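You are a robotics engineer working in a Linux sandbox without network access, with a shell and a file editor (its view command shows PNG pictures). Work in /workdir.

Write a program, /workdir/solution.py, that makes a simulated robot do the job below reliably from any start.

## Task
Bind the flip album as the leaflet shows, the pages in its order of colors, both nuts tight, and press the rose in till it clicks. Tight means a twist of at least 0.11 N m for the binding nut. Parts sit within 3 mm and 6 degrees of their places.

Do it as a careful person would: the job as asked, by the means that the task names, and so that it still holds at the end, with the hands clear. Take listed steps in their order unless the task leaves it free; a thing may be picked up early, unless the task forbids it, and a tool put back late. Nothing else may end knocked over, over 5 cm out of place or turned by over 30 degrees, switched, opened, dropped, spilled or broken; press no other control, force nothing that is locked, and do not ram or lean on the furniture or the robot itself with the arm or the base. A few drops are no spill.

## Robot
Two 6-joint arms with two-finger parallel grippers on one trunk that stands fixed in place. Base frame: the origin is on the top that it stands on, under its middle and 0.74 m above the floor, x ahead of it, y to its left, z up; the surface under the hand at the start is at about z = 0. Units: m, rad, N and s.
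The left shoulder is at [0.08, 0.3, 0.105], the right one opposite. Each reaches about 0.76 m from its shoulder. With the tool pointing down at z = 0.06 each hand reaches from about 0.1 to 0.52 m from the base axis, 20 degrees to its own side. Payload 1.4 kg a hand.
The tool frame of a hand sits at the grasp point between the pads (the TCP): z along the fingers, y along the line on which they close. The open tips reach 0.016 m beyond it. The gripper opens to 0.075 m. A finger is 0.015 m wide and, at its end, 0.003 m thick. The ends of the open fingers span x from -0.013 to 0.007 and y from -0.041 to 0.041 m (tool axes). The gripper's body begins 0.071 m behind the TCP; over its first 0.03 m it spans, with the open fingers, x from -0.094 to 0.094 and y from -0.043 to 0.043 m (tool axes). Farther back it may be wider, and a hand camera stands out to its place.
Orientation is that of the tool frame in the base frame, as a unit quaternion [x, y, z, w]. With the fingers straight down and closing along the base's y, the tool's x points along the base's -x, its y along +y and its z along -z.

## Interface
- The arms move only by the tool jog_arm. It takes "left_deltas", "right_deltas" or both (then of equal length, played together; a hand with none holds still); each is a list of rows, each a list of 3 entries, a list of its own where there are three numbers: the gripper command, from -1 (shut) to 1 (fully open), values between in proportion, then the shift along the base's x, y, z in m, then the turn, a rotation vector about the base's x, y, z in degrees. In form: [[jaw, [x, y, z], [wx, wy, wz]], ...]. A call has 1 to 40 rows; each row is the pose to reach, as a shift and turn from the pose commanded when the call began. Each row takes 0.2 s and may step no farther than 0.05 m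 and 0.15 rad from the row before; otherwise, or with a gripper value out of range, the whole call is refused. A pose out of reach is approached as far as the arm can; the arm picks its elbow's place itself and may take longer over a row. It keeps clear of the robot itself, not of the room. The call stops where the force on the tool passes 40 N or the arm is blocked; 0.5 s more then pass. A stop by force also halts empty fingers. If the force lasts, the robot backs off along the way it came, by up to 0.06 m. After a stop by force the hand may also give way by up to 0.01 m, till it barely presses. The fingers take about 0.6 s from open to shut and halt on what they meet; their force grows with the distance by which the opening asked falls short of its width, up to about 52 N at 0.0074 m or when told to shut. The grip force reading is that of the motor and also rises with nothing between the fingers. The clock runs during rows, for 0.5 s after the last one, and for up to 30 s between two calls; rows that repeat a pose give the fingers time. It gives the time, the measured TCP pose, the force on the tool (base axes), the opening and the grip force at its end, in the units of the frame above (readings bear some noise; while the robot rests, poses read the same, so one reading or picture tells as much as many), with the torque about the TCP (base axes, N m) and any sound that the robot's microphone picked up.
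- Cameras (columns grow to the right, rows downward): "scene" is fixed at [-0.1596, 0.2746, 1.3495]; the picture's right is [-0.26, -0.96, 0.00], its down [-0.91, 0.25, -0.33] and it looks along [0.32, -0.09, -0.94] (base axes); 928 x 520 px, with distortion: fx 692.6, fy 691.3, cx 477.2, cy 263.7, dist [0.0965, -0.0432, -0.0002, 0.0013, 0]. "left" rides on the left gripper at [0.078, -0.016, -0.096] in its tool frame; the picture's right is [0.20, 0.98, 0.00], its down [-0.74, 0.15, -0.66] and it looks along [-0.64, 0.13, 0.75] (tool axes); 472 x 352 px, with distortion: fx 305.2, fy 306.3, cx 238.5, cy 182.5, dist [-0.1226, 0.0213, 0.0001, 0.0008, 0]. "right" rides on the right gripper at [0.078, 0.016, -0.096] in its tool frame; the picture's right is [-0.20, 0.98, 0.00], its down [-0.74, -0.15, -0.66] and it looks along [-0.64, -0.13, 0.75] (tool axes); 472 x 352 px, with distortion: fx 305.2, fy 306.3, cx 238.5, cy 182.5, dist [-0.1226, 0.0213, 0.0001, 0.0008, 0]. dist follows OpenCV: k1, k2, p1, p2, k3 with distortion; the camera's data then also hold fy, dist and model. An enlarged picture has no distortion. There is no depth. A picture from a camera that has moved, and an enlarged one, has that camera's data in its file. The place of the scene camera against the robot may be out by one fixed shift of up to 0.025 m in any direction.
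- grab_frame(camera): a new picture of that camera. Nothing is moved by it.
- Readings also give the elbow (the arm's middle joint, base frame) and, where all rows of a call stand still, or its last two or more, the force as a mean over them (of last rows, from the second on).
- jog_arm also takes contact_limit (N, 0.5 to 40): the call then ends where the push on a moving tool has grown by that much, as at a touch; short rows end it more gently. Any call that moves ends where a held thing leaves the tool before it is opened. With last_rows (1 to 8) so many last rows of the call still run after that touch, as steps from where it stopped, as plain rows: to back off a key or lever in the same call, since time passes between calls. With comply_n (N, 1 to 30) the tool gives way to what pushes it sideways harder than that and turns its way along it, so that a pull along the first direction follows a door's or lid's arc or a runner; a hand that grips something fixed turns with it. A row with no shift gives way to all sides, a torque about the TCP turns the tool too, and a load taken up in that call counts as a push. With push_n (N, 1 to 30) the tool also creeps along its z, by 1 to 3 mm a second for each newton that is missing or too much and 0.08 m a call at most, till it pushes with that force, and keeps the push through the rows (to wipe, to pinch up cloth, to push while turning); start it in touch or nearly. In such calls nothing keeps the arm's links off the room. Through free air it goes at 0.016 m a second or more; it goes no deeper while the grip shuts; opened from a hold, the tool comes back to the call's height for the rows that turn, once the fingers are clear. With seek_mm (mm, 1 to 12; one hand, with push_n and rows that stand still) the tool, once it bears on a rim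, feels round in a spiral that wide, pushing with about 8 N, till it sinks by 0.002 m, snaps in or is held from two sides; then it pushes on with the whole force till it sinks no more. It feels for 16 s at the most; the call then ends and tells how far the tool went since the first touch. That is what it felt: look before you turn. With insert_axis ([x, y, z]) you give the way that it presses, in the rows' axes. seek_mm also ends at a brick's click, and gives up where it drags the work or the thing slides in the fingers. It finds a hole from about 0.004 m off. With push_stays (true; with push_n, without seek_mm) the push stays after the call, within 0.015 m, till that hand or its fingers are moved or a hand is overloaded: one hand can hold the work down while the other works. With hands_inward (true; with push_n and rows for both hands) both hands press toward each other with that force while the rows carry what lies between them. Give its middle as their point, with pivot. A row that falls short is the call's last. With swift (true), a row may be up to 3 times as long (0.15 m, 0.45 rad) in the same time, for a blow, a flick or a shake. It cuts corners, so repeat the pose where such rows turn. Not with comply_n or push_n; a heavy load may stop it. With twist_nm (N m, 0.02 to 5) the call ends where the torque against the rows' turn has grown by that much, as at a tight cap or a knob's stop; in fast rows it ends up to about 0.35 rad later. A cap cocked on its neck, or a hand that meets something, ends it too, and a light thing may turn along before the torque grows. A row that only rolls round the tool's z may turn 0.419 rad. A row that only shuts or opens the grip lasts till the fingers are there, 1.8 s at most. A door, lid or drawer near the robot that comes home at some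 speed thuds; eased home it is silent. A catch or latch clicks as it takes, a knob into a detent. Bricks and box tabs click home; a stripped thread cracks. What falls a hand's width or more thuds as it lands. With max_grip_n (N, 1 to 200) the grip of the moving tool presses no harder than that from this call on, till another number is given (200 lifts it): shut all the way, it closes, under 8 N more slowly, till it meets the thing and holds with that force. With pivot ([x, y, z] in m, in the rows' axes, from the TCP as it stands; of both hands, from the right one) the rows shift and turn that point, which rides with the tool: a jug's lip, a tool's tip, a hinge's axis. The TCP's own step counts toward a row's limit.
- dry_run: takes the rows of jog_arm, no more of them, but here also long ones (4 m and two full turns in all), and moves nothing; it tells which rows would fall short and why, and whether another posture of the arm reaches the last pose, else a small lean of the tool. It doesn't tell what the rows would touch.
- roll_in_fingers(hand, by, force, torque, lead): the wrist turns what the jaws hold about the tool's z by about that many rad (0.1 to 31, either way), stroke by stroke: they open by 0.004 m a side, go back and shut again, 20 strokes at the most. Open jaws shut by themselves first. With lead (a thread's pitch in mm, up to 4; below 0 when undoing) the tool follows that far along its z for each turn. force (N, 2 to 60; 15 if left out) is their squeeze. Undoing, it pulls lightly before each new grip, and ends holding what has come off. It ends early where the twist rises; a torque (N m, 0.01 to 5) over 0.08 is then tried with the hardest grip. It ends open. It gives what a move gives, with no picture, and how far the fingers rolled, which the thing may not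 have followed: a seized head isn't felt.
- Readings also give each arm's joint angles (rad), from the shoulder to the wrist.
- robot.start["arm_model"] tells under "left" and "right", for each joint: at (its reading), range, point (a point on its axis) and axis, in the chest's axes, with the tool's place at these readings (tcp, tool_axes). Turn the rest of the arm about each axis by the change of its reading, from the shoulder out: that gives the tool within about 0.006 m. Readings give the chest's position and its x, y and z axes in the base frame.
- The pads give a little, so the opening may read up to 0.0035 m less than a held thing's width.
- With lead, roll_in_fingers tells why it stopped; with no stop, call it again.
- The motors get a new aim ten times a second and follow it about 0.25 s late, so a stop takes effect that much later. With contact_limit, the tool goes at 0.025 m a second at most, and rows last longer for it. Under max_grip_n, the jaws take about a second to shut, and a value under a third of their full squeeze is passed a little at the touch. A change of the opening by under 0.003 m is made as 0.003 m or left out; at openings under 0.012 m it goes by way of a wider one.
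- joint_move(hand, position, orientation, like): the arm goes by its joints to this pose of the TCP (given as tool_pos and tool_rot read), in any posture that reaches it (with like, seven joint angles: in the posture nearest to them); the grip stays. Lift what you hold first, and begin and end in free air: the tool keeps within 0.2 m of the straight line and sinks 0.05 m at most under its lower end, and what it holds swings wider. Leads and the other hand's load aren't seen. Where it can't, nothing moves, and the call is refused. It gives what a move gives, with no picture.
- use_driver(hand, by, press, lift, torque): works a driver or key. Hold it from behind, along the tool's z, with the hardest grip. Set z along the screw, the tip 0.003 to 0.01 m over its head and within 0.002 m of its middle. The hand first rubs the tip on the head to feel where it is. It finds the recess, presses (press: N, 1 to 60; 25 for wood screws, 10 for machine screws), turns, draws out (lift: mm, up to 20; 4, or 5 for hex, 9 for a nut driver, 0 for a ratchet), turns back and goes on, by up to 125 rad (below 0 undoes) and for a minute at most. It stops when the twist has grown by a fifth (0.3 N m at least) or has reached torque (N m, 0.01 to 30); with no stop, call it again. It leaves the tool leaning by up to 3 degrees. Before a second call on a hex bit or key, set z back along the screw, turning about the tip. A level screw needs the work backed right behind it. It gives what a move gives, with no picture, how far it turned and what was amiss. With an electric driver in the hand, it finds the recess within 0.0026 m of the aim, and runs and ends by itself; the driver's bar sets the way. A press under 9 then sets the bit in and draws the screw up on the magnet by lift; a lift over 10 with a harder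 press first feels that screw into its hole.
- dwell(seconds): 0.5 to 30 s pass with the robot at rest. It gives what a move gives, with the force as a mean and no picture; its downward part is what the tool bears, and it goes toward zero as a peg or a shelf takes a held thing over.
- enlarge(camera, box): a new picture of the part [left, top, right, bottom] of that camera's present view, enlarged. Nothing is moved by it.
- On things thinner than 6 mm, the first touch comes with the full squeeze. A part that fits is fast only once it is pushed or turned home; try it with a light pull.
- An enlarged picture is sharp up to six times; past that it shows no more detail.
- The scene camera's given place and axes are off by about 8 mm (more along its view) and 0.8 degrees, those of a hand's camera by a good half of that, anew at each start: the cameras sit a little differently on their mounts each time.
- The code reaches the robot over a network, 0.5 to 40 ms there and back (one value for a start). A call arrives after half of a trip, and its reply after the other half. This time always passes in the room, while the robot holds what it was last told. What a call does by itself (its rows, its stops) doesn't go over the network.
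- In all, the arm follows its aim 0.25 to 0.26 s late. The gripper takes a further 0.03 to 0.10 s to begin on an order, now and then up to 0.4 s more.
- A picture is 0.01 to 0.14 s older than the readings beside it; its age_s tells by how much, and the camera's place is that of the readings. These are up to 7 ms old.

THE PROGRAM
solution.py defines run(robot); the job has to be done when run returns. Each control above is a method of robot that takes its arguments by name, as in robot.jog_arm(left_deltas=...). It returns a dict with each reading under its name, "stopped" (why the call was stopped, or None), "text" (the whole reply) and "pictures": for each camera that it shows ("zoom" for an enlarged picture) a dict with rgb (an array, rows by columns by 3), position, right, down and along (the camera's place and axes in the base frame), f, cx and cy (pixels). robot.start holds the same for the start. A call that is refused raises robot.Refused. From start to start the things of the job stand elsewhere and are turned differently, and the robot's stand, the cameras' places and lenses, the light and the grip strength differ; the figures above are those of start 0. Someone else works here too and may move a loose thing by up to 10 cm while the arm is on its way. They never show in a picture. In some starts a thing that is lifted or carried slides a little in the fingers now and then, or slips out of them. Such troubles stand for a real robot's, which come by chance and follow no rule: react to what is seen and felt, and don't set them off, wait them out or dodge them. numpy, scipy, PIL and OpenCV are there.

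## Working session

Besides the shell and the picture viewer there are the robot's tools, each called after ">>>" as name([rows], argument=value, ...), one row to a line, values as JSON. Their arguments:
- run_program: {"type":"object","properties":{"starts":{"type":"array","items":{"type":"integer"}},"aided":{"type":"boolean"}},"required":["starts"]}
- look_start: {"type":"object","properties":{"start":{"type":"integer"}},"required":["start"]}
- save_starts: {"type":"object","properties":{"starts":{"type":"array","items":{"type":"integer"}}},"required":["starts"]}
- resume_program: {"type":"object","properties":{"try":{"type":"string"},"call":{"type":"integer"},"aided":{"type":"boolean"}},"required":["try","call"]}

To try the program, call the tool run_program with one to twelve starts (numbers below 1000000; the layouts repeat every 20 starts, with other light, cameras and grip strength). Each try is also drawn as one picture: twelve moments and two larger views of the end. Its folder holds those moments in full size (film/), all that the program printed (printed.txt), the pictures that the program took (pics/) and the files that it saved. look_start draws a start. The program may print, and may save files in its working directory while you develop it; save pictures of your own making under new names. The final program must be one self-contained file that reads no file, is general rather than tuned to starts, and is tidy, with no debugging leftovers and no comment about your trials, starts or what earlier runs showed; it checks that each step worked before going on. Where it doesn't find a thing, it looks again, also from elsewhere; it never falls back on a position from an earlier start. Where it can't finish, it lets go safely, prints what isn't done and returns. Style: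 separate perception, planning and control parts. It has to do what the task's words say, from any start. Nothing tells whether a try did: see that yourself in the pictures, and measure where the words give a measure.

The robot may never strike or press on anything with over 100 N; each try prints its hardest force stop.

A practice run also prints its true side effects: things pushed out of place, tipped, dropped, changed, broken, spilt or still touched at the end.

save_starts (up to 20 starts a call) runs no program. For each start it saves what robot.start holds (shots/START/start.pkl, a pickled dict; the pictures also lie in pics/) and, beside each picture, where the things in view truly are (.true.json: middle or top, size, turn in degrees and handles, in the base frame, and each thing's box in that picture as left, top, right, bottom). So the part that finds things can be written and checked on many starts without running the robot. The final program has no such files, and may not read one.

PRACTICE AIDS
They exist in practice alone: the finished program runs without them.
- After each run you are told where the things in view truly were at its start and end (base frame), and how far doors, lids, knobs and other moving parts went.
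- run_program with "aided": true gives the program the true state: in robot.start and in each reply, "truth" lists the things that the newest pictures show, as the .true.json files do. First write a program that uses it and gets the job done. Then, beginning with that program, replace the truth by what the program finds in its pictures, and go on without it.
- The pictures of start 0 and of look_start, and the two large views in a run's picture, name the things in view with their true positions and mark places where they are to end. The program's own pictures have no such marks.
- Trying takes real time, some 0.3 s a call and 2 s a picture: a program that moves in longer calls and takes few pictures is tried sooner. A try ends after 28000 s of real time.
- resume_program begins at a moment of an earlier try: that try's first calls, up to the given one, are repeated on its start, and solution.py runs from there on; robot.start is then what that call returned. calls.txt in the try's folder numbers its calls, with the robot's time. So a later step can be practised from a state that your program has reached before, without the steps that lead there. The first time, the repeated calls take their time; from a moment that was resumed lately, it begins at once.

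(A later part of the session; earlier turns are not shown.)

```bash
cd /workdir; cat src/e_world.py src/f_plan.py
```

```text
# ------------------------------------------------------------------------------------------- world model

class Thing:
    """A loose part and where it was last seen or put. It is lost when that place is no more than a hint."""

    def __init__(self, model, place):
        self.model, self.place, self.lost = model, place, False

    @property
    def name(self):
        return self.model.name

    @property
    def position(self):
        return self.place[:3, 3]

    @property
    def bottom(self):
        return lowest(self.place, self.model.points)

    def boxes(self):
        return [(self.place, *self.model.bounds)]

    def match(self, view, seen, reach, hidden=None):
        raise NotImplementedError

    def fit(self, view, seen, reaches, hidden=None, **prior):
        return fit_edges(view, lambda at, reach: self.match(view, at, reach, hidden), seen, reaches, model=self.model, **prior)


class Flat(Thing):
    """A cover, page or spacer."""

    def match(self, view, seen, reach, hidden=None):
        return match_board(view, self.model, seen, reach, hidden=hidden)

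    def is_clear(self, fit):
        return fit.share > 0.72 and fit.count > 60 and fit.spread < 1.0 * MM and looks_right(fit.view, self.model, fit.seen)

    def fit_near(self, view, place):
        """The best fit within about a centimetre of a place."""
        fits = []
        for offset in np.vstack([np.zeros(2), ring(6) * 6 * MM, ring(8) * 12 * MM]):
            guess = inverse(view.camera) @ place @ pose(None, (*offset, 0))
            fits.append(self.fit(view, guess, (8, 5, 3, 2), information=lying_prior(1)))
            if fits[-1].share > 0.9 and self.is_clear(fits[-1]):
                break
        return max(fits, key=lambda fit: fit.share + self.is_clear(fit))

    def find(self, view):
        """Fits of parts of this kind anywhere in a picture."""
        for height, slack, share in ((0.012, 3, 0.84), (0.04, 3, 0.84), (0.02, 6, 0.74)):
            fits = find_boards(view, [self.name], slack, height, share)
            if fits:
                break
        return fits


class Round(Thing):
    """A nut or the rose."""

    def match(self, view, seen, reach, hidden=None):
        return match_outline(view, self.model.pieces, seen, reach, hidden=hidden)

    def is_clear(self, fit):
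        as_expected = length((fit.world[:3, 3] - self.position)[:2]) < 4 * MM and fit.share + fit.agreement > 1.05
        return ((as_expected or (fit.share + fit.agreement > 1.15 and min(fit.share, fit.agreement) > 0.42)) and fit.count > 24
                and -8 * MM < lowest(fit.world, self.model.points) < 0.07)

    def resting(self, fit, levels):
        """The fit's pose, moved along the line of sight onto the level that it is seen to rest on."""
        place = fit.world
        if tilt_of(place) < 7 * DEG:
            place = pose(None, place[:3, 3])
        drop = min((lowest(place, self.model.points) - level for level in levels), key=abs)
        sight = place[:3, 3] - fit.view.camera[:3, 3]
        return shifted(place, -sight * drop / sight[2]) if abs(drop) < 3.2 * MM else place


class Album(Flat):
    """The back cover with the layers that are on its posts and what is fixed on top."""

    def __init__(self, place, layers=None, fittings=None):
        super().__init__(BOARDS["back"], place)
        self.layers, self.fittings = layers or [(self.model, np.eye(4))], fittings or []

    @property
    def top(self):
        return sum(board.thickness for board, _ in self.layers)

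    @property
    def height(self):
        return max([POST_TOP] + [place[2, 3] + part.top for part, place in self.fittings])

    @staticmethod
    def seat(board, z):
        return flat_pose(0, HOLE_Y - board.hole_y, z, 0)

    def with_layer(self, board):
        return Album(self.place, self.layers + [(board, self.seat(board, self.top))])

    def with_fitting(self, part, place):
        return Album(self.place, self.layers, self.fittings + [(part, place)])

    def boxes(self):
        low, high = self.model.bounds
        panel = self.layers[-1][0].height - self.layers[-1][0].thickness
        posts = [(self.place, (x - 5 * MM, HOLE_Y - 3 * MM, 0), (x + 5 * MM, HOLE_Y + 3 * MM, POST_TOP)) for x in (-HOLE_X, HOLE_X)]
        fittings = [(self.place @ place, *(part.bounds * (0.9, 0.9, 1))) for part, place in self.fittings]
        return [(self.place, low, (high[0], high[1], self.top + panel))] + posts + fittings

    def match(self, view, seen, reach, hidden=None):
        """By the tips of the posts and by the uppermost page or cover."""
        hidden = (view.hidden if hidden is None else hidden).copy()
        for part, place in self.fittings:
            view.hide(apply(seen @ place, part.points), 3, hidden)
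        matches = [match_outline(view, [POST_THREAD], seen, reach, pose(None, hole), hidden) for hole in self.model.holes()]
        board, place = self.layers[-1]
        if board.name == "spacer":
            view.hide(apply(seen @ place, board.corners(1 * MM)), 2, hidden)
            board, place = self.layers[-2]
        return Matches.joined(matches + [match_board(view, board, seen, reach, place, hidden)])

    @staticmethod
    def share_of_posts(fit):
        """The part of the posts' outline that a fit finds, of all that should show."""
        on_posts = fit.matches.expected & (fit.matches.groups < 2 * Matches.GROUP_STEP)
        return (fit.good[on_posts].sum() + 0.5) / (on_posts.sum() + 1)

    def is_clear(self, fit):
        return fit.share > 0.72 and fit.count > 90 and fit.spread < 1.0 * MM and self.share_of_posts(fit) > 0.3

    def find(self, view):
        guesses = [fit.seen @ flat_pose(0, 0, 0, yaw) @ inverse(place) for board, place in self.layers[-2:]
                   for fit in find_boards(view, [board.name], 2, MAT_TOP + place[2, 3], 0.6)
                   for yaw in ((0, np.pi) if board.name == "spacer" else (0,))]
        fits = [self.fit(view, guess, (5, 3, 2), information=lying_prior(1)) for guess in guesses]
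        return [fit for fit in fits if self.is_clear(fit)]


def fixed_boxes():
    """The robot's own pole and arm bases, and the wall at its right."""
    spans = [((-0.05, -0.045, 0), (0.045, 0.045, 0.6)), ((-1, -1, 0), (1, -0.42, 1))]
    for y in (-0.3, 0.3):
        spans += [((0.03, y - 0.03, 0), (0.09, y + 0.03, 0.12)), ((0.02, y - 0.1, 0), (0.1, y + 0.1, 0.008))]
    return [(np.eye(4), low, high) for low, high in spans]


def rest_boxes(board, place):
    """The two rails on which a board lies."""
    reach = board.half_width + 15 * MM
    return [(place, (x - 5 * MM, -reach, -9 * MM), (x + 5 * MM, reach, -0.5 * MM)) for x in (-30 * MM, 30 * MM)]


class World:
    MAT_SIZE = np.array([0.57, 0.78])

    def __init__(self):
        self.things, self.fixed, self.mat = [], fixed_boxes(), np.eye(4)

    def add_kit(self):
        """The mat, the leaning leaflet and the rose's holder have their places round the spacers."""
        spacer = sorted(self.named("spacer"), key=lambda thing: thing.position[1])[2].place
        self.mat = levelled(spacer, 0) @ flat_pose(0, 0, 0, 0 if spacer[0, 0] > 0 else np.pi) @ pose(None, EX * 40 * MM)
        self.fixed += [(self.mat @ pose(turn(EY * 25 * DEG), EX * 47 * MM), (0, -0.23, 0), (0.05, 0.23, 0.3)),
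                       (self.mat, (0.09, -0.23, -0.1), (0.5, 0.23, 0.15)),
                       (self.mat, (-0.2, 0.29, MAT_TOP), (-0.15, 0.34, 20 * MM))]

    def depth_on_mat(self, point):
        """How far a point lies within the mat's edge."""
        return float((self.MAT_SIZE / 2 - np.abs(apply(inverse(self.mat), point)[:2])).min())

    def is_open(self, point):
        """Whether a point lies outside all tall fixtures."""
        return Obstacles([box for box in self.fixed if box[2][2] > 0.1]).clearance(point[None]) > 5 * MM

    def named(self, name):
        return [thing for thing in self.things if thing.name == name]

    def obstacles(self, *left_out):
        return Obstacles(self.fixed + [box for thing in self.things if thing not in left_out for box in thing.boxes()])

    def is_taken(self, thing, point):
        """Whether another part of the same kind is known to be at a point."""
        twins = [other.position for other in self.named(thing.name) if other is not thing]
        for album in self.named("back"):
            twins += [apply(album.place, place[:3, 3]) for model, place in album.layers[1:] + album.fittings if model is thing.model]
        return any(length((point - twin) * (1, 1, 0.3)) < 14 * MM for twin in twins)


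# ---------------------------------------------------------------------------------------------- planning

SAFE_HEIGHT = 75 * MM
CLEAR_SIGHT = unit(np.array([0.0, -0.2, 1.0]))


class Obstacles:
    """Boxes that the hand keeps clear of, each given by a pose and its two far corners in that frame."""

    def __init__(self, boxes):
        self.frames = np.array([inverse(place) for place, _, _ in boxes])
        low, high = (np.array([box[index] for box in boxes], float) for index in (1, 2))
        self.middles, self.halves = (low + high) / 2, (high - low) / 2

    def clearance(self, points):
        local = np.einsum("bij,nj->bni", self.frames[:, :3, :3], points) + self.frames[:, None, :3, 3]
        outside = np.abs(local - self.middles[:, None]) - self.halves[:, None]
        return float((np.linalg.norm(np.maximum(outside, 0), axis=2) + np.minimum(outside.max(2), 0)).min())


def joint_line(chain, start, goal, step=0.1):
    count = int(max(np.abs(goal - start).max() / step, length(chain.hand(goal)[:3, 3] - chain.hand(start)[:3, 3]) / 0.03))
    return list(np.linspace(start, goal, count + 2)[1:])


def straight_line(chain, start, goal, step, lever=0.1):
    """Joint angles along a straight line from the joint angles start to the pose goal."""
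    first = chain.hand(start)
    count = int(max(length(goal[:3, 3] - first[:3, 3]) / step, length(turn_vector(goal[:3, :3] @ first[:3, :3].T)) / 0.08)) + 1
    path = [start]
    for index in range(1, count + 1):
        path.append(chain.nearest(between(first, goal, index / count), path[-1], lever, spare=0.015)[0])
    return path[1:]


def climb(chain, joints, points, height, outward=0.0):
    """The way up till all points are above a height. Where the arm ends, the hand leans."""
    path = []
    for _ in range(3):
        hand = chain.hand(joints)
        missing = height - lowest(hand, points)
        if missing < 3 * MM:
            break
        way = EZ + turn(EZ * chain.bearing(hand[:3, 3])) @ EX * outward
        path += straight_line(chain, joints, shifted(hand, way * missing), 15 * MM, lever=0.02)
        joints = path[-1]
    return path


def roll_about(chain, joints, axis, angle, sink):
    """Joint angles that turn the hand, a little lower, clockwise about the vertical through a point of its own frame."""
    hand, path = raised(chain.hand(joints), -sink), [joints]
    point = apply(hand, axis)
    for part in np.linspace(0, angle, int(angle / 0.13) + 2)[1:]:
        rotation = turn(-EZ * part)
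        path.append(chain.nearest(pose(rotation, point - rotation @ point) @ hand, path[-1], spare=0.015)[0])
    return path[1:]


def routes(chain, start, goal, points, obstacles, height=SAFE_HEIGHT):
    """Ways up, across and down, the best first. points are those of the hand and its load in the tool's frame."""
    def room(path):
        hands = [chain.hand(joints) for joints in path]
        return min(min(lowest(hand, points) - height + 20 * MM, obstacles.clearance(apply(hand, points))) for hand in hands)

    def way_out(joints, extra, wide):
        hand = chain.hand(joints)
        close = wide and chain.radius(hand[:3, 3]) < 0.2
        path = [joints] + climb(chain, joints, points, height + extra, 0.7 * close)
        if close:
            hand = chain.hand(path[-1])
            path += straight_line(chain, path[-1], pose(hand[:3, :3], chain.around(0.22, chain.bearing(hand[:3, 3]), hand[2, 3])), 20 * MM)
        return path

    tight = []
    for wide, extra in itertools.product((False, True), (0, 20 * MM, 45 * MM)):
        up, down = way_out(start, extra, wide), way_out(goal, extra, wide)
        middle = (up[-1] + down[-1]) / 2
        over = chain.nearest(pose(chain.hand(middle)[:3, :3], chain.around(0.27, -middle[0], 0.13)), middle, 0.02)[0]
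        for across in (joint_line(chain, up[-1], down[-1]),
                       joint_line(chain, up[-1], over) + joint_line(chain, over, down[-1])):
            path, free = up[1:] + across + down[-2::-1], room(across)
            if min(map(chain.elbow_room, path)) < min(chain.elbow_room(start) - 2 * MM, 0):
                continue
            if free > 10 * MM:
                yield path
            else:
                tight.append((free, path))
    for _, path in sorted(tight, key=lambda entry: -entry[0]):
        yield path


def viewpoints(chain, mount, target, distance, roll, obstacles):
    """Joint angles at which the camera sees a target clear of the fingers, the best first."""
    bearing, points = chain.bearing(target), hand_points(FULL_OPENING)
    sight = apply(mount, CLEAR_SIGHT * distance)
    options = [(abs(tilt) + abs(swing) / 2, tilt, swing) for tilt in range(-40, 50, 8) for swing in range(-100, 101, 25)]
    for _, tilt, swing in sorted(options):
        rotation = hand_rotation(bearing, tilt * DEG) @ turn(-EZ * (roll + swing * DEG))
        hand = pose(rotation, target - rotation @ sight)
        if lowest(hand, points) > SAFE_HEIGHT and obstacles.clearance(apply(hand, points)) > 15 * MM:
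            joints = chain.solve(hand, spare=0.06)
            if joints is not None:
                yield joints


class Grip:
    """A way to hold a part: the hand's pose in the part's frame, the jaw's opening before, and the squeeze."""

    def __init__(self, hand, opening, force, cost, room=2.5 * MM):
        self.hand, self.opening, self.force, self.cost, self.room = hand, opening, force, cost, room

    @property
    def pitch(self):
        """The angle between the fingers and the part's own downward direction."""
        return float(np.arccos(np.clip(-self.hand[2, 2], -1, 1)))


def tips_at(rotation, x, y, z):
    """The hand's pose with the middle of its tips over x, y and their lowest corner at z."""
    middle = rotation @ (EZ * TIP)
    return pose(rotation, np.array([x, y, z + TIP_HALF_WIDTH * abs(rotation[2, 0])]) - middle)


def floor_under(thing):
    return MAT_TOP if thing.bottom > MAT_TOP / 2 else 0.0


def board_grips(thing):
    """Grips across a board's long edges. On a rest the tips reach below it; on the table they touch that."""
    board, grips = thing.model, []
    for (margin, room, penalty), along in itertools.product(((15, 2.5, 0), (8, 1.0, 40), (6, -2.5, 120)), (0, -14, 14, -28, 28)):
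        opening = board.width + margin * MM
        for tilt, heading in itertools.product((0, 8, 14, 20, 26, 32, -8, -16, -28), (0, np.pi)):
            hand = tips_at(hand_rotation(heading, tilt * DEG), along * MM, 0, -3.2 * MM)
            lack = max(floor_under(thing) - 1 * MM - lowest(thing.place @ hand, hand_points(opening)), 0)
            if lack < board.thickness + 2 * MM:
                grips.append(Grip(raised(hand, lack), opening, 12, abs(tilt - 3) + 1.5 * abs(along) + penalty, room * MM))
    return grips


def turned_grips(thing, chain, view):
    """Grips across a round part's waist. They cost less the more they run along its axis and the freer they land."""
    part, axis, grips = thing.model, thing.place[:3, 2], []
    lean, bearing = np.arctan2(axis[1], axis[0]), chain.bearing(thing.position)
    headings = (lean, lean + np.pi) if abs(axis[2]) < np.cos(10 * DEG) else bearing + np.arange(-120, 121, 15) * DEG
    for heading, tilt, (margin, penalty) in itertools.product(headings, range(-40, 41, 5), ((14, 0), (8, 10))):
        rotation, opening = hand_rotation(heading, tilt * DEG), part.width + margin * MM
        hand, points = pose(rotation, thing.position - rotation[:, 2] * (TIP - part.depth)), hand_points(opening)
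        lack = max(thing.bottom + 3 * MM - lowest(hand, points), 0)
        if lack < part.depth + 1 * MM:
            hand = shifted(hand, -rotation[:, 2] * lack / abs(rotation[2, 2]))
            grip = Grip(inverse(thing.place) @ hand, opening, 14, penalty + abs(wrap(heading - bearing)) * 2, 1.5 * MM)
            grip.cost += grip.pitch / DEG
            if view is not None:
                low = apply(hand, points)
                low = low[(low[:, 2] < thing.bottom + 18 * MM) & ~view.covers(apply(thing.place, part.points), low)]
                grip.cost += 4 * view.clutter(low).sum() if len(low) else 0
            grips.append(grip)
    return grips


def backed_off(hand, distance):
    """A pose on the way in to another: between straight above it and straight behind it."""
    return shifted(hand, unit(EZ - hand[:3, 2]) * distance)


def can_work_at(chain, hand, opening, obstacles, lift=15 * MM, room=2.5 * MM):
    """Joint angles for a pose from which the hand can also rise straight, or None."""
    if obstacles.clearance(apply(hand, hand_points(opening))) < room:
        return None
    joints = chain.solve(hand, spare=0.05)
    if joints is None or chain.nearest(raised(hand, lift), joints, spare=0.04)[1] > 0.3 * MM:
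        return None
    return joints


def spots_for(thing, giver, taker, world, keep_off):
    """Level poses on the table, clear of known things, for one arm to put a thing and one to take it; the best first."""
    footprint, obstacles = thing.model.points * (1, 1, 0) + EZ * 5 * MM, world.obstacles(thing)
    spots = []
    for x, y in itertools.product(np.arange(0.08, 0.42, 0.02), np.arange(-0.14, 0.62, 0.02)):
        point = np.array([x, y, 0])
        floor = MAT_TOP * (world.depth_on_mat(point) > 0)
        strain = max(giver.radius(point) - 0.38, 0) + max(taker.radius(point) - 0.35, 0) + max(0.24 - length(point), 0)
        if giver.radius(point) > 0.2 and 0.2 < taker.radius(point) < 0.42 and strain < 0.12 and length((point - keep_off)[:2]) > 0.11:
            for yaw in (0, 45, 90, 135) if isinstance(thing, Flat) else (0,):
                spot = flat_pose(x, y, floor, yaw * DEG)
                room = min(obstacles.clearance(apply(spot, footprint)), abs(world.depth_on_mat(point)), 40 * MM)
                if room > 18 * MM:
                    spots.append((length(point - thing.position) / 2 + 3 * strain - 5 * room, spot))
    return [spot for _, spot in sorted(spots, key=lambda entry: entry[0])]


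def ways_to_set_down(thing, grip, spot):
    """Poses of a held thing on a spot, the most upright first."""
    if isinstance(thing, Flat):
        return [spot, spot @ flat_pose(0, 0, 0, np.pi)]
    rotations = [hand_rotation(heading * DEG, tilt * DEG) @ grip.hand[:3, :3].T for tilt in range(-40, 41, 5) for heading in range(0, 360, 30)]
    rotations = [rotation for rotation in rotations if tilt_of(rotation) < max(tilt_of(thing.place) + 3 * DEG, 8 * DEG)]
    return [pose(rotation, (*spot[:2, 3], thing.model.standing(rotation, spot[2, 3]))) for rotation in sorted(rotations, key=tilt_of)]


def album_site(world, chain):
    """On the mat between the page rests, with the spine away from the arm."""
    pages = np.mean([thing.position for thing in world.things if thing.name in PAGE_ORDER + ("front",)], 0)
    spacers = np.mean([thing.position for thing in world.named("spacer")], 0)
    site = pages + unit(pages - spacers) * 68 * MM
    return flat_pose(site[0], site[1], MAT_TOP, chain.bearing(site) - np.pi / 2)
```

```bash
cd /workdir; cat src/b_parts.py src/b_robot.py src/d_turned.py
```

```text
# ------------------------------------------------------------------------------------------- part models
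# A board's frame lies in the middle of its underside: x along it, y toward its spine, z up.

MAT_TOP = 6 * MM
REST_TOP = 15 * MM
HALF_LENGTH = 65 * MM
HOLE_X = 45 * MM
HOLE_Y = 20 * MM
POST_TOP = 53 * MM
ROSE_HOLE = np.array([40, -10, 0]) * MM
PAGE_ORDER = ("pink", "yellow", "green", "blue", "purple")
LAYERS = [name for page in PAGE_ORDER for name in ("spacer", page)] + ["front"]
TAB_Y = {"pink": 16, "yellow": 7.25, "green": -1.5, "blue": -10.25, "purple": -19}


class Edges:
    """Groups of points on the edges of a board, each with the direction in which the board's own colour lies."""

    def __init__(self, groups):
        rows = np.vstack(groups)
        self.points = rows[:, :3] * MM
        self.inward = np.c_[rows[:, 3:5], np.zeros(len(rows))]
        self.wall = rows[:, 5] * MM
        self.on_print = rows[:, 6] > 0
        self.group = np.concatenate([np.full(len(group), index) for index, group in enumerate(groups)])
        self.weight = np.sqrt(15 / np.bincount(self.group))[self.group] * np.where(self.on_print, 0.6, 1.0)

    @staticmethod
    def line(a, b, z, inward, wall=0.0, on_print=False):
        a, b = np.array(a, float), np.array(b, float)
        count = max(6, int(length(b - a) / 2.5))
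        along = (np.arange(count)[:, None] + 0.5) / count
        return np.c_[a + (b - a) * along, np.tile([z, *inward, wall, on_print], (count, 1))]

    @staticmethod
    def box(x0, x1, y0, y1, z, corner, colour_inside=True, **more):
        s = 1 if colour_inside else -1
        return [Edges.line((x0 + corner, y0), (x1 - corner, y0), z, (0, s), **more),
                Edges.line((x0 + corner, y1), (x1 - corner, y1), z, (0, -s), **more),
                Edges.line((x0, y0 + corner), (x0, y1 - corner), z, (s, 0), **more),
                Edges.line((x1, y0 + corner), (x1, y1 - corner), z, (-s, 0), **more)]

    @staticmethod
    def hole(x, y, radius, z):
        angle = np.arange(14) * 2 * np.pi / 14
        out = np.c_[np.cos(angle), np.sin(angle)]
        return [np.c_[out * radius + (x, y), np.full(14, z), out, np.zeros((14, 2))]]


def patch(xs, ys, z):
    return np.array([(x, y, z) for x in xs for y in ys], float).reshape(-1, 3) * MM


class Board:
    """A flat part: cover, page or spacer. Sizes are given in mm.

    Besides its edges it has points that show its colour and, on a cover, points that lie on light paper.
    """

    def __init__(self, name, colour, half_width, thickness, panel=0.0):
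        self.name, self.colour, self.lined = name, colour, name == "back"
        self.half_width, self.thickness, self.height = half_width * MM, thickness * MM, (thickness + panel) * MM
        self.width = 2 * self.half_width
        self.hole_y = 0.0 if name == "spacer" else HOLE_Y
        top = thickness + panel + 0.5
        groups = Edges.box(-65, 65, -half_width, half_width, thickness, 1.5 if name == "spacer" else 5, wall=thickness)
        self.coloured, self.light = patch(range(-30, 31, 10), [self.hole_y / MM], thickness), patch([], [], 0)
        if name != "back":
            groups += Edges.hole(-45, self.hole_y / MM, 2.9, thickness) + Edges.hole(45, self.hole_y / MM, 2.9, thickness)
        if name in TAB_Y:
            groups[3] = groups[3][np.abs(groups[3][:, 1] - TAB_Y[name]) > 7.5]
            groups += Edges.box(-54.3, 54.3, -21.95, 6.3, top, 2, on_print=True)
            groups += Edges.box(-56, 56, -23.8, 8.05, top, 2, False, wall=panel, on_print=True)
            self.coloured = np.vstack([self.coloured, patch((-20, -17, 17, 20), (-17, -14, -2, 1), top)])
        elif name == "back":
            groups += Edges.box(-56, 56, -23.8, 8.05, top, 2, False, wall=panel, on_print=True)
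            self.light = patch((-52, -20, -17, 17, 20, 52), (-18, 2), top)
        elif name == "front":
            groups += Edges.hole(40, -10, 3.2, thickness)
            groups += Edges.box(-57.1, 19.1, -20.05, 2.15, top, 3, False, on_print=True)
            self.coloured = np.vstack([self.coloured, patch((25, 57), (-18, -8, 2), thickness)])
            self.light = patch(range(-50, 15, 9), (-18, 0), top)
        self.edges = Edges(groups)
        self.bounds = np.array([(-65, -half_width, 0), (73 if name in TAB_Y else 65, half_width, thickness + panel)]) * MM
        low, high = self.bounds
        self.points = np.array([(x, y, z) for x in np.linspace(low[0], high[0], 7) for y in (low[1], 0, high[1]) for z in (0, high[2])])

    def corners(self, margin=0.0):
        x, y = HALF_LENGTH + margin, self.half_width + margin
        return np.array([(sx * x, sy * y, z) for z in (0, self.thickness) for sx in (-1, 1) for sy in (-1, 1)])

    def holes(self):
        return np.array([(x, self.hole_y, 0) for x in (-HOLE_X, HOLE_X)])


BOARDS = {board.name: board for board in (
    Board("back", "red", 28, 4, 4), Board("front", "red", 28, 4), Board("spacer", "wood", 8, 4),
    Board("purple", "purple", 28, 3), Board("pink", "red", 28, 3, 4),
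    *(Board(name, name, 28, 3, 4) for name in ("yellow", "green", "blue")))}


class Piece:
    """A convex turned solid: its profile as (radius, z) from below, its colour and how true its outline is."""

    def __init__(self, profile, colour, roughness=0.0):
        self.profile, self.colour, self.roughness = np.array(profile, float) * MM, colour, roughness * MM


class Turned:
    """A round part. Its frame lies on its axis at its waist; the finger tips reach a depth beyond that."""

    def __init__(self, name, pieces, width, depth, tilts, main_colours):
        self.name, self.pieces, self.main_colours = name, pieces, main_colours
        self.width, self.depth = width * MM, depth * MM
        self.tilts = np.array(tilts) * DEG
        self.points = np.vstack([turned_points(piece.profile) for piece in pieces])
        self.bounds = np.array([self.points.min(0), self.points.max(0)])
        self.foot, self.top = self.bounds[:, 2]
        self.attitudes = [turn(EZ * heading * DEG) @ turn(EY * tilt * DEG)
                          for tilt in tilts for heading in (range(0, 360, 30) if tilt % 180 else [0])]

    def standing(self, rotation, floor):
        """The height of its frame when it rests on a floor."""
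        return floor - (self.points @ rotation[2]).min()

    def unrest(self, place):
        """The angle between a pose and the nearest one in which it rests on a level floor."""
        return float(np.abs(self.tilts - tilt_of(place)).min())


def ring(count):
    angle = np.arange(count) * 2 * np.pi / count
    return np.c_[np.cos(angle), np.sin(angle)]


def turned_points(profile, count=16):
    return np.array([(*(radius * out), z) for radius, z in profile for out in (ring(count) if radius else [np.zeros(2)])])


POST_THREAD = Piece([(2.5, 43.5), (2.5, 51.5), (1.35, 53), (0, 53)], "brass")
NUT = Turned("nut", [Piece([(0, -13.1), (3.25, -13.05), (0, -13)], "hole"),
                     Piece([(0, -13), (8, -13), (8, -7), (0, -7)], "brass"),
                     Piece([(0, -7), (8, -7), (11.2, -3.9), (11.2, 3.6), (10.1, 5), (0, 5)], "brass", 0.3),
                     Piece([(0, 5), (3.25, 5.05), (0, 5.1)], "hole")],
             22, 6.5, (0, 70, 90, 180), {"brass": 1, "hole": 2})
ROSE = Turned("rose", [Piece([(0, -11), (2.2, -11), (3, -10.2), (3, -7), (0, -7)], "wood"),
                       Piece([(0, -7), (8.7, -7), (10.25, -5.6), (10.25, -5.3), (0, -5.3)], "leaf"),
                       Piece([(0, -5.3), (9, -5.3), (11.4, 4.1), (6, 8), (0, 8)], "paper", 0.9)],
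              22, 3.0, (0, 27, 67, 90, 180), {"leaf": 3, "paper": 1})


# ------------------------------------------------------------------------------------------- robot model

FULL_OPENING = 75 * MM
TIP = 16 * MM
TIP_HALF_WIDTH = 6.5 * MM
POINTING_DOWN = np.diag([-1.0, 1, -1])
# The outline of the finger on the +y side in the tool's frame, with y counted from its pad.
FINGER_OUTLINE = np.array([(8, 22.1, -50), (7.6, 6.8, -12.1), (6.7, 2.5, 16), (6.7, 0, 16), (-6.4, -0.3, 16),
                           (-53.9, 2.2, -38)]) * MM
# Cross sections of a finger: z, x from, x to, y from, y to.
FINGER_SECTIONS = np.array([(16, -6.5, 6.7, 0, 2.6), (-12, -31, 7.6, 0, 7), (-53, -60, 8, 2, 25),
                            (-72, -60, 8, 2, 25)]) * MM
PALM = np.array([(x, y, z) for x in (-60, 8) for y in (-75, 75) for z in (-80, -67)]) * MM


def on_finger(points, side, opening):
    return (points + EY * opening / 2) * (1, side, 1)


def section_corners(sections):
    return np.array([(x, y, z) for z, x0, x1, y0, y1 in sections for x in (x0, x1) for y in (y0, y1)])


@functools.lru_cache(maxsize=64)
def hand_points(opening):
    """Points on the fingers, the gripper's body and the camera, in the tool's frame."""
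    heights = np.array([16, 12, 7, 0, -8, -18, -30, -42, -56]) * MM
    sections = np.stack([np.interp(-heights, -FINGER_SECTIONS[:, 0], column) for column in FINGER_SECTIONS.T], 1)
    finger = np.array([(x, y, z) for z, x0, x1, y0, y1 in sections
                       for x in np.linspace(x0, x1, 2 + int((x1 - x0) / 0.012)) for y in (y0, y1)])
    body = np.array([(x, y, z) for x in (-85, -55, -25, 10) for y in (-50, 0, 50) for z in (-71, -130)]) * MM
    camera = np.array([(x, y, z) for x in (55, 100) for y in (-38, 0, 38) for z in (-80, -125)]) * MM
    return np.vstack([on_finger(finger, -1, opening), on_finger(finger, 1, opening), body, camera])


def hand_rotation(heading, tilt=0.0):
    """Fingers down, camera looking toward the heading; with a tilt the fingers point that way, too."""
    return turn(EZ * heading) @ turn(-EY * tilt) @ POINTING_DOWN


class Chain:
    """An arm's kinematics as its readings have it."""

    USED = [0, 1, 3, 4, 5, 6]
    SAG_RESERVE = np.array([0, 0, 0, 0.045, 0, 0])
    LINK_MASSES = np.array([1.4, 1.0, 0.4, 0.4, 0.7])

    def __init__(self, start, side):
        model, chest = start["arm_model"][side], np.array(start["chest position"])
        self.rest = np.array(model["at"])[self.USED]
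        self.low, self.high = np.array(model["range"])[self.USED].T
        self.high = self.high - self.SAG_RESERVE
        self.points = np.array(model["point"])[self.USED] + chest
        self.axes = unit(np.array(model["axis"])[self.USED])
        self.tool = pose(nearest_rotation(np.array(model["tool_axes"]).T), np.array(model["tcp"]) + chest)
        self.screws = np.zeros((6, 4, 4))
        for screw, axis, point in zip(self.screws, self.axes, self.points):
            screw[:3, :3], screw[:3, 3] = skew(axis), np.cross(point, axis)

    def frames(self, joints):
        """The tool's pose, and a point on each joint's axis with its direction."""
        angles = (joints - self.rest)[:, None, None]
        links = np.eye(4) + np.sin(angles) * self.screws + (1 - np.cos(angles)) * (self.screws @ self.screws)
        for index in range(1, 6):
            links[index] = links[index - 1] @ links[index]
        points = np.einsum("jab,jb->ja", links[:, :3, :3], self.points) + links[:, :3, 3]
        return links[5] @ self.tool, points, np.einsum("jab,jb->ja", links[:, :3, :3], self.axes)

    def hand(self, joints):
        return self.frames(joints)[0]

    def weight_torques(self, joints):
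        tool, p, axes = self.frames(joints)
        centres = np.array([(p[1] + p[2]) / 2, (p[2] + p[3]) / 2, p[3], p[4], (p[5] + tool[:3, 3]) / 2])
        carried = (np.arange(5) >= np.arange(6)[:, None] - 1) * self.LINK_MASSES
        levers = carried @ centres - carried.sum(1)[:, None] * p
        return 9.8 * (levers[:, 0] * axes[:, 1] - levers[:, 1] * axes[:, 0])

    def elbow_room(self, joints):
        """How far the elbow stays within the robot's own width on the right, where a wall may be."""
        return self.frames(joints)[1][2, 1] + 0.365

    def margin(self, joints):
        return float(np.minimum(joints - self.low, self.high - joints).min())

    def nearest(self, goal, joints, lever=0.1, spare=0.03):
        """The joint angles that bring the hand nearest to a goal, and by how much it misses.

        The lever turns errors of rotation into lengths; a short one lets the hand lean to get there.
        """
        weights, low, high = np.repeat([1.0, lever], 3), self.low + spare, self.high - spare
        joints = np.clip(joints, low, high)
        for _ in range(40):
            hand, points, axes = self.frames(joints)
            error = weights * np.r_[goal[:3, 3] - hand[:3, 3], turn_vector(goal[:3, :3] @ hand[:3, :3].T)]
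            slopes = np.c_[np.cross(axes, hand[:3, 3] - points), axes].T * weights[:, None]
            damping = np.eye(6) * (1e-9 + 0.002 * length(error) * lever)
            step = np.linalg.solve(slopes.T @ slopes + damping, slopes.T @ error)
            slopes[:, ((joints <= low) & (step < 0)) | ((joints >= high) & (step > 0))] = 0
            step = np.linalg.solve(slopes.T @ slopes + damping, slopes.T @ error)
            if np.abs(step).max() < 2e-5:
                break
            joints = np.clip(joints + step * min(1.0, 0.4 / np.abs(step).max()), low, high)
        return joints, length(error)

    def seed(self, goal):
        """Joint angles in the usual posture, turned toward a goal."""
        joints = np.array([-self.bearing(goal[:3, 3]), 0.2, 1.8, 1.0, np.pi / 2, 0.0])
        joints[5] = wrap(yaw_of(goal) - yaw_of(self.hand(joints)))
        return joints

    def solve(self, goal, spare=0.03):
        """The joint angles for a pose of the hand, or None."""
        joints, miss = self.nearest(goal, self.seed(goal), spare=spare)
        return joints if miss < 0.3 * MM and self.elbow_room(joints) > 15 * MM else None

    def bearing(self, point):
        return np.arctan2(point[1] - self.points[0, 1], point[0] - self.points[0, 0])

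    def radius(self, point):
        return length(point[:2] - self.points[0, :2])

    def around(self, radius, bearing, z=0.0):
        return np.array([*(self.points[0, :2] + radius * np.array([np.cos(bearing), np.sin(bearing)])), z])


class CalibratedChain(Chain):
    """The arm as it truly stands: base, joint zeros, sag under its own weight and hand are all a little off."""

    USUAL = np.r_[np.zeros(12), np.repeat([0.04, 1.15], 3) * DEG, 0, 0, 1.5 * MM, np.zeros(3)]
    SPREAD = np.r_[np.repeat([5 * MM, 0.7 * DEG], 3), np.repeat([1.2, 2.5], 3) * DEG,
                   np.repeat([0.03, 0.3], 3) * DEG, np.repeat([1.2 * MM, 0.4 * DEG], 3)]

    def __init__(self, start, side):
        super().__init__(start, side)
        self.plain = Chain(start, side)
        self.adopt(self.USUAL)

    def adopt(self, errors):
        self.errors = errors
        self.base, self.flange = pose_from(errors[:6]), pose_from(errors[18:])

    def frames(self, joints):
        sag = self.errors[12:18] * self.plain.weight_torques(joints)
        tool, points, axes = self.plain.frames(joints + self.errors[6:12] + sag)
        return self.base @ tool @ self.flange, apply(self.base, points), axes @ self.base[:3, :3].T

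    def sensitivity(self, joints):
        """The hand's pose, and its small motion in the world for a change of each of the errors."""
        hand, points, axes = self.frames(joints)
        screws = np.c_[np.cross(points, axes), axes].T
        return hand, np.hstack([np.eye(6), screws, screws * self.plain.weight_torques(joints), adjoint(hand)])


def turned_outline(profile, eye):
    """Points on the outline that a convex turned piece has from an eye, each with the outline's direction."""
    steps = np.diff(profile, axis=0)
    normals, out = unit(steps[:, ::-1] * (1, -1)), ring(32 if profile[:, 0].max() > 4 * MM else 16)
    level = normals[:, 0] * profile[:-1, 0] - normals[:, 1] * (eye[2] - profile[:-1, 1])
    facing = np.outer(normals[:, 0], out @ eye[:2]) > level[:, None]
    corner, spoke = np.nonzero(facing[:-1] != facing[1:])
    rims = profile[corner + 1]
    rows = [np.c_[rims[:, :1] * out[spoke], rims[:, 1], -out[spoke, 1], out[spoke, 0], np.zeros(len(spoke))]]
    for start, step, across, limit in zip(profile, steps, normals[:, 0] * length(eye[:2]), level):
        if abs(limit) < abs(across):
            for angle in np.arctan2(eye[1], eye[0]) + np.arccos(limit / across) * np.array([-1, 1]):
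                spread = np.array([[np.cos(angle), np.sin(angle), 0], EZ])
                count = int(length(step) * length(unit(eye)[:2]) / (1.6 * MM))
                along = (np.arange(count)[:, None] + 0.5) / max(count, 1)
                rows.append(np.c_[(start + step * along) @ spread, np.tile(unit(step @ spread), (count, 1))])
    rows = np.vstack(rows)
    return rows[:, :3], rows[:, 3:]


def silhouettes(view, pieces, seen):
    """The pieces with their hulls in the picture, the farthest first."""
    eye = inverse(seen)[2, 3]
    order = sorted(pieces, key=lambda piece: -max(piece.profile[0, 1] - eye, eye - piece.profile[-1, 1]))
    return [(piece, cv2.convexHull(view.pixels(apply(seen, turned_points(piece.profile))).astype(np.float32))) for piece in order]


def giving_way(profiles, colour):
    """High where a colour gives way to something else just ahead."""
    score = colour_score(profiles, colour)
    return (0.15 + 0.85 * score) * (1 - 0.7 * np.roll(score, -7, axis=1))


def match_outline(view, pieces, seen, reach, place=None, hidden=None):
    """Looks for the outline of a turned part that stands at place within a model which the camera sees at seen."""
    place = np.eye(4) if place is None else place
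    where = seen @ place
    layers, matches = silhouettes(view, pieces, where), []
    scale = view.focal[0] / length(where[:3, 3])
    for index, (piece, own) in enumerate(layers):
        points, directions = turned_outline(piece.profile, inverse(where)[:3, 3])
        pixels, ahead = view.pixels(apply(where, np.stack([points, points + directions * 1e-4])))
        normals = unit(ahead - pixels)[:, ::-1] * (-1, 1)
        normals *= np.sign(((pixels - own.mean(0)) * normals).sum(1))[:, None]
        covers = [hull for rank, (other, hull) in enumerate(layers) if rank > index or (rank < index and other.colour == piece.colour)]
        free = [all(cv2.pointPolygonTest(hull, tuple(pixel), True) < -0.7 for hull in covers) for pixel in pixels]
        expected = view.shows(pixels, hidden=hidden) & np.array(free, bool)
        tolerance = max(1.0, scale * max(piece.roughness, 0.25 * MM))
        offsets, strength = np.zeros((2, len(points)))
        if expected.any():
            span = np.ceil(min(reach * tolerance, max(reach, 4 * MM * scale)))
            profiles = edge_profiles(view, pixels, normals, span)
            offsets, strength = strongest_edges(profiles, giving_way(profiles, piece.colour), span)
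        matches.append(Matches(apply(place, points), pixels + normals * offsets[:, None], normals / tolerance,
                               1.0 * (expected & (strength > 2.5)), expected, np.full(len(points), pieces.index(piece))))
    return Matches.joined(matches, 0)


class Window:
    """The surroundings of a point in a picture, at a fixed scale, scored by the colours of a turned part."""

    CELL = 0.6 * MM
    SIZE = 121

    def __init__(self, view, part, point):
        self.view, self.part = view, part
        self.middle = view.pixels(point)
        self.step = self.CELL * view.focal[0] / point[2]
        cells = (np.mgrid[:self.SIZE, :self.SIZE].T - self.SIZE // 2) * self.step + self.middle
        colours = view.sample(cells, cv2.GaussianBlur(view.image, (0, 0), max(0.4 * self.step, 0.3)))
        self.known = view.shows(cells).astype(np.float32)
        self.scores = {colour: (colour_score(colours, colour) * self.known).astype(np.float32) for colour in part.main_colours}

    def regions(self, seen):
        """For each colour, the cells that the part fills with it and a band round them."""
        labels = np.zeros((self.SIZE, self.SIZE), np.uint8)
        colours = list(self.scores)
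        for piece, hull in silhouettes(self.view, self.part.pieces, seen):
            corners = (((hull - self.middle) / self.step + self.SIZE // 2) * 8).round().astype(np.int32)
            cv2.fillConvexPoly(labels, corners, colours.index(piece.colour) + 1 if piece.colour in colours else 0, shift=3)
        for index, colour in enumerate(colours):
            inside = (labels == index + 1).astype(np.uint8)
            around = (labels > 0).astype(np.uint8) if colour == "leaf" else inside
            band = cv2.dilate(around, cv2.getStructuringElement(cv2.MORPH_ELLIPSE, (11, 11))) - inside
            yield self.part.main_colours[colour], self.scores[colour], inside.astype(np.float32), band.astype(np.float32)

    def agreement(self, seen):
        """1 where the picture has just the part's colours at a pose, 0 or less where it has no trace of it."""
        gain = total = 1e-6
        for weight, score, inside, band in self.regions(seen):
            gain += weight * (score * (2 * inside - band) - inside * self.known).sum()
            total += weight * inside.sum()
        return float(gain / total)

    def best_shift(self, seen):
        """The pose moved across the line of sight to where its colours agree best, and by how much they do."""
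        gain, core = 0, (slice(30, -30),) * 2
        for weight, score, inside, band in self.regions(seen):
            gain = gain + weight * (cv2.matchTemplate(score, (2 * inside - band)[core], cv2.TM_CCORR) - inside.sum())
        cell = np.array(np.unravel_index(gain.argmax(), gain.shape))[::-1] - 30
        ray = self.view.rays(self.middle + cell * self.step)[0]
        return float(gain.max()), pose(seen[:3, :3], ray * length(seen[:3, 3]))


TURNED_PRIOR = pose_information(0.01, 0.01, 0.01, 15 * DEG, 15 * DEG, 1 * DEG)


def fit_turned(view, part, point, known=()):
    """The best fit of a part near a point of the world, in whatever way it lies, with how its colours agree.

    Known poses are tried besides the likeliest ones.
    """
    to_camera = inverse(view.camera)
    window = Window(view, part, apply(to_camera, point))
    guesses = sorted((window.best_shift(to_camera @ pose(rotation, point)) for rotation in part.attitudes), key=lambda guess: -guess[0])
    fits = [fit_edges(view, lambda at, reach: match_outline(view, part.pieces, at, reach), seen, (6, 4, 3, 2),
                      information=TURNED_PRIOR, model=part)
            for _, seen in guesses[:7] + [window.best_shift(to_camera @ place) for place in known]]
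    for fit in fits:
        fit.agreement = window.agreement(fit.seen)
    return max(fits, key=lambda fit: fit.agreement + fit.share - 2 * part.unrest(fit.world))


def blobs(view, part, count=4):
    """Points at which a picture shows a spot of a part's size and colours, each with how much it stands out."""
    plan = Plan(view, 15 * MM)
    logs = np.log(plan.colours + 8)
    shade = logs.mean(2, keepdims=True)
    features = np.dstack([4 * (logs - shade), 0.7 * shade])
    coloured = np.max([colour_score(plan.colours, colour) for colour in part.main_colours if colour != "hole"], 0)
    inner, fine = cv2.GaussianBlur(features, (0, 0), 2.0), cv2.GaussianBlur(features, (0, 0), 1.0)
    offsets = (ring(12) * 20 * MM / Plan.STEP).round().astype(int)
    contrasts = np.array([np.minimum(np.linalg.norm(inner - np.roll(fine, offset, (0, 1)), axis=2), 0.8)
                          * np.roll(plan.known, offset, (0, 1)) for offset in offsets])
    score = np.sort(contrasts, 0)[1:5].mean(0) * cv2.GaussianBlur(coloured * plan.known, (0, 0), 2.5) ** 2
    score = cv2.GaussianBlur(score, (0, 0), 1.0)
    peaks = np.argwhere((score >= cv2.dilate(score, np.ones((15, 15)))) & (score > 0.1))
    return sorted(((float(score[tuple(cell)]), plan.grid[tuple(cell)]) for cell in peaks), key=lambda blob: -blob[0])[:count]


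def turned_candidates(view, part):
    """Places at which a wide picture may show a turned part, each with a score that is near 2 for a clear one."""
    fits = [(contrast, fit_turned(view, part, point)) for contrast, point in blobs(view, part) if contrast > 0.4]
    return [(contrast + fit.agreement + fit.share / 2 - 20 * max(abs(fit.world[2, 3] - 0.025) - 0.025, 0),
             view.on_plane(view.project(fit.world[:3, 3]), np.clip(fit.world[2, 3], 0.012, 0.06))[0]) for contrast, fit in fits]
```

```bash
cd /workdir; cat dev/lg.sh; cat dev/ed.py; for s in 0 1 2 3 4 6 7 8 9 10 11; do echo "== $s"; awk '/checkpoint press the rose/{f=1} f' runs/039_start$s/log.txt | grep -E "hover|   in|press|seated|grip |SETBACK|Unfinished|DONE" | cut -c1-130 | head -14; done
```

```text
#!/bin/bash
# lg.sh RUN [from] [to] [width] : log without dry runs
d=/workdir/runs/$1; [ -d $d ] || d=$(ls -d /workdir/runs/$1* | head -1)
grep -v ' dry \|^ \|None {.hardest press' $d/log.txt | awk -v a=${2:-0} -v b=${3:-999999} '{c=substr($1,2)+0; if(c>=a&&c<=b)print}' | cut -c1-${4:-150}
def sub(path,a,b,n=1):
    s=open('/workdir/'+path).read();assert s.count(a)>=1,(path,a);assert n!=1 or s.count(a)==1,(path,a,s.count(a));open('/workdir/'+path,'w').write(s.replace(a,b))
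== 0
== 1
c812 == checkpoint press the rose in
c821 grip rose 0 0.0218 14.9 (-0.7 1.5 -0.3 | 0.2 0.3 0.0)
c831    hover [0.1 -0.1 7.7]
c832    in [0.5 -0.4 2.2] [0.6 -0.5 4.1]
c833    press 7 {} [0.2 -0.7 5.7] 68.7 []
c834    press 12 {} [0 1.9 10.9] 65.73 ['snap']
c845 seated rose [-1 -1.8 -0.8] 0
c849 seated rose [-0.9 -1.2 -0.2] 0
c849 DONE
== 2
== 3
c912 == checkpoint press the rose in
c968 grip rose 2.094 0.0214 13.4 (-0.4 -1.0 0.1 | 0.3 -0.3 0.1)
c977    hover [-0.1 -0.2 6.8]
c978    in [-0.3 -1.4 3.7] [0.9 0.5 4.5]
c979    press 7 {} [0.4 -0.9 8] 71.75 []
c980    press 12 {} [0.3 -1.8 13.6] 71.48 []
c981    press 16 {'seek_mm': 3} [-1.6 -2.3 10.2] 71.3 []
c998 seated rose [-3.2 3.6 -0.3] 0
c1005    press 8 {} [-1.2 -1.4 7.8] 66.21 []
c1006    press 12 {} [-0.2 -1.2 12.8] 66.03 []
c1007    press 16 {} [-0.1 -2.1 17.1] 65.66 []
c1008    press 20 {} [-1.2 -1.7 20.9] 65.59 []
c1009    press 25 {} [-3.3 -0.8 25.5] 63.66 []
c1010    press 30 {} [-4.4 -1.5 29.3] 61.57 []
== 4
== 6
c948 == checkpoint press the rose in
c957 grip rose 0 0.0215 12.2 (0.7 0.3 0.5 | 0.2 0.1 0.1)
c969    hover [0 0.2 7.8]
c970    in [0.2 -0.1 1.8] [0.3 -0.3 2.6]
c971    press 7 {} [0.6 0 8.1] 67.17 ['snap']
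c981 seated rose [-0.8 -1.3 -0.3] 0
c985 seated rose [-1 -0.8 -0.3] 0
c985 DONE
== 7
c853 == checkpoint press the rose in
c863 grip rose 2.094 0.0216 15.9 (-0.3 -0.1 -0.7 | 0.3 0.3 0.1)
c867 SETBACK rose 0.0216 [0.4816 0.3793 0.034]
c896 grip rose 2.094 0.0214 15.1 (-0.1 0.0 -0.7 | 0.8 -0.2 -0.1)
c900 SETBACK rose 0.0214 [0.4784 0.3803 0.0347]
c950 grip rose 1.571 0.0213 10.9 (0.5 1.4 -2.9 | 0.3 -0.0 0.1)
c954 SETBACK rose 0.0213 [0.4761 0.3832 0.0349]
c981 grip rose 1.571 0.0216 15.2 (-1.9 -0.4 1.2 | 0.5 -0.2 -0.3)
c985 SETBACK rose 0.0216 [0.4714 0.3838 0.0323]
c1016 grip rose 1.571 0.0211 14.9 (-1.0 1.0 -0.9 | 0.5 -0.3 0.0)
c1020 SETBACK rose 0.0211 [0.4686 0.3874 0.0323]
c1046 grip rose 1.571 0.0214 14.4 (0.8 1.7 0.9 | -0.0 0.3 -0.0)
c1050 SETBACK rose 0.0214 [0.4672 0.3899 0.034]
c1082 grip rose 1.047 0.0214 14.6 (1.1 1.2 -1.9 | 0.1 0.4 -0.3)
== 8
== 9
c841 == checkpoint press the rose in
c843 !! jog_arm None {'hardest press of base, trunk or arm so far': '44 N', 'stops so far': 3}
c846 !! jog_arm None {'hardest press of base, trunk or arm so far': '44 N', 'stops so far': 3}
c851 !! jog_arm None {'hardest press of base, trunk or arm so far': '44 N', 'stops so far': 3}
c855 !! jog_arm None {'hardest press of base, trunk or arm so far': '44 N', 'stops so far': 3}
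c859 !! jog_arm None {'hardest press of base, trunk or arm so far': '44 N', 'stops so far': 3}
c863 !! jog_arm None {'hardest press of base, trunk or arm so far': '44 N', 'stops so far': 3}
c867 !! jog_arm None {'hardest press of base, trunk or arm so far': '44 N', 'stops so far': 3}
c870 !! jog_arm None {'hardest press of base, trunk or arm so far': '44 N', 'stops so far': 3}
c871 !! jog_arm None {'hardest press of base, trunk or arm so far': '44 N', 'stops so far': 3}
c872 !! jog_arm None {'hardest press of base, trunk or arm so far': '44 N', 'stops so far': 3}
c873 !! jog_arm None {'hardest press of base, trunk or arm so far': '44 N', 'stops so far': 3}
c874 !! jog_arm None {'hardest press of base, trunk or arm so far': '44 N', 'stops so far': 3}
c874 grip rose 149.9 0.0214 14.1 (-2.2 1.4 -1.0 | -0.3 -0.5 0.1)
== 10
c866 == checkpoint press the rose in
c874 grip rose 0 0.0214 16.5 (-0.6 0.7 -0.3 | 0.1 -0.0 -0.2)
c877 SETBACK rose 0.0214 [0.2261 0.4883 0.0316]
c906 grip back 3 0.0563 13.2 (0.2 -0.6 -3.0 | -0.3 0.0 -0.2)
c931 grip rose 0 0.0214 13.1 (0.2 -1.3 1.0 | -0.0 0.1 0.1)
c944    hover [-0.1 0 7.8]
c945    in [-0.1 -0 3] [0.7 -1.2 3]
c946    press 7 {} [0.5 -2 9.9] 70.15 []
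c947    press 12 {} [0.5 0 8.8] 67.11 []
c948    press 16 {'seek_mm': 3} [0.3 -0.5 0.7] 67.32 ['snap']
c956 seated rose [0.2 -1.2 0.2] 0
c960 seated rose [-1 -2.8 -1.3] 0
c960 DONE
== 11
c1221 == checkpoint press the rose in
c1229 grip rose 0 0.0213 12.9 (0.3 -0.2 0.6 | 0.3 0.2 -0.1)
c1232 SETBACK rose 0.0213 [0.2296 0.463 0.034]
c1257 grip rose 0 0.0213 13.2 (0.4 0.4 1.3 | 0.2 -0.1 -0.2)
c1260 SETBACK rose 0.0213 [0.227 0.4642 0.0349]
c1285 grip rose 0 0.0213 14.1 (0.5 0.1 -0.2 | 0.1 0.1 -0.2)
c1288 SETBACK rose 0.0213 [0.2236 0.4643 0.0331]
c1313 grip rose 0 0.0213 13.2 (1.0 0.3 0.0 | -0.0 0.1 0.0)
c1316 SETBACK rose 0.0213 [0.2203 0.4653 0.0327]
c1843 grip rose 142.8 0.0213 12.4 (2.4 -0.7 -2.8 | 0.2 -0.1 -0.1)
c1846 SETBACK rose 0.0213 [0.1826 0.4669 0.018]
c2371 grip rose 142.4 0.0213 12.4 (2.9 0.3 -3.5 | -0.1 0.3 -0.1)
c2374 SETBACK rose 0.0213 [0.1807 0.4666 0.017]
c2376 SETBACK rose 0.0213 [0.1829 0.4651 0.0716]
```

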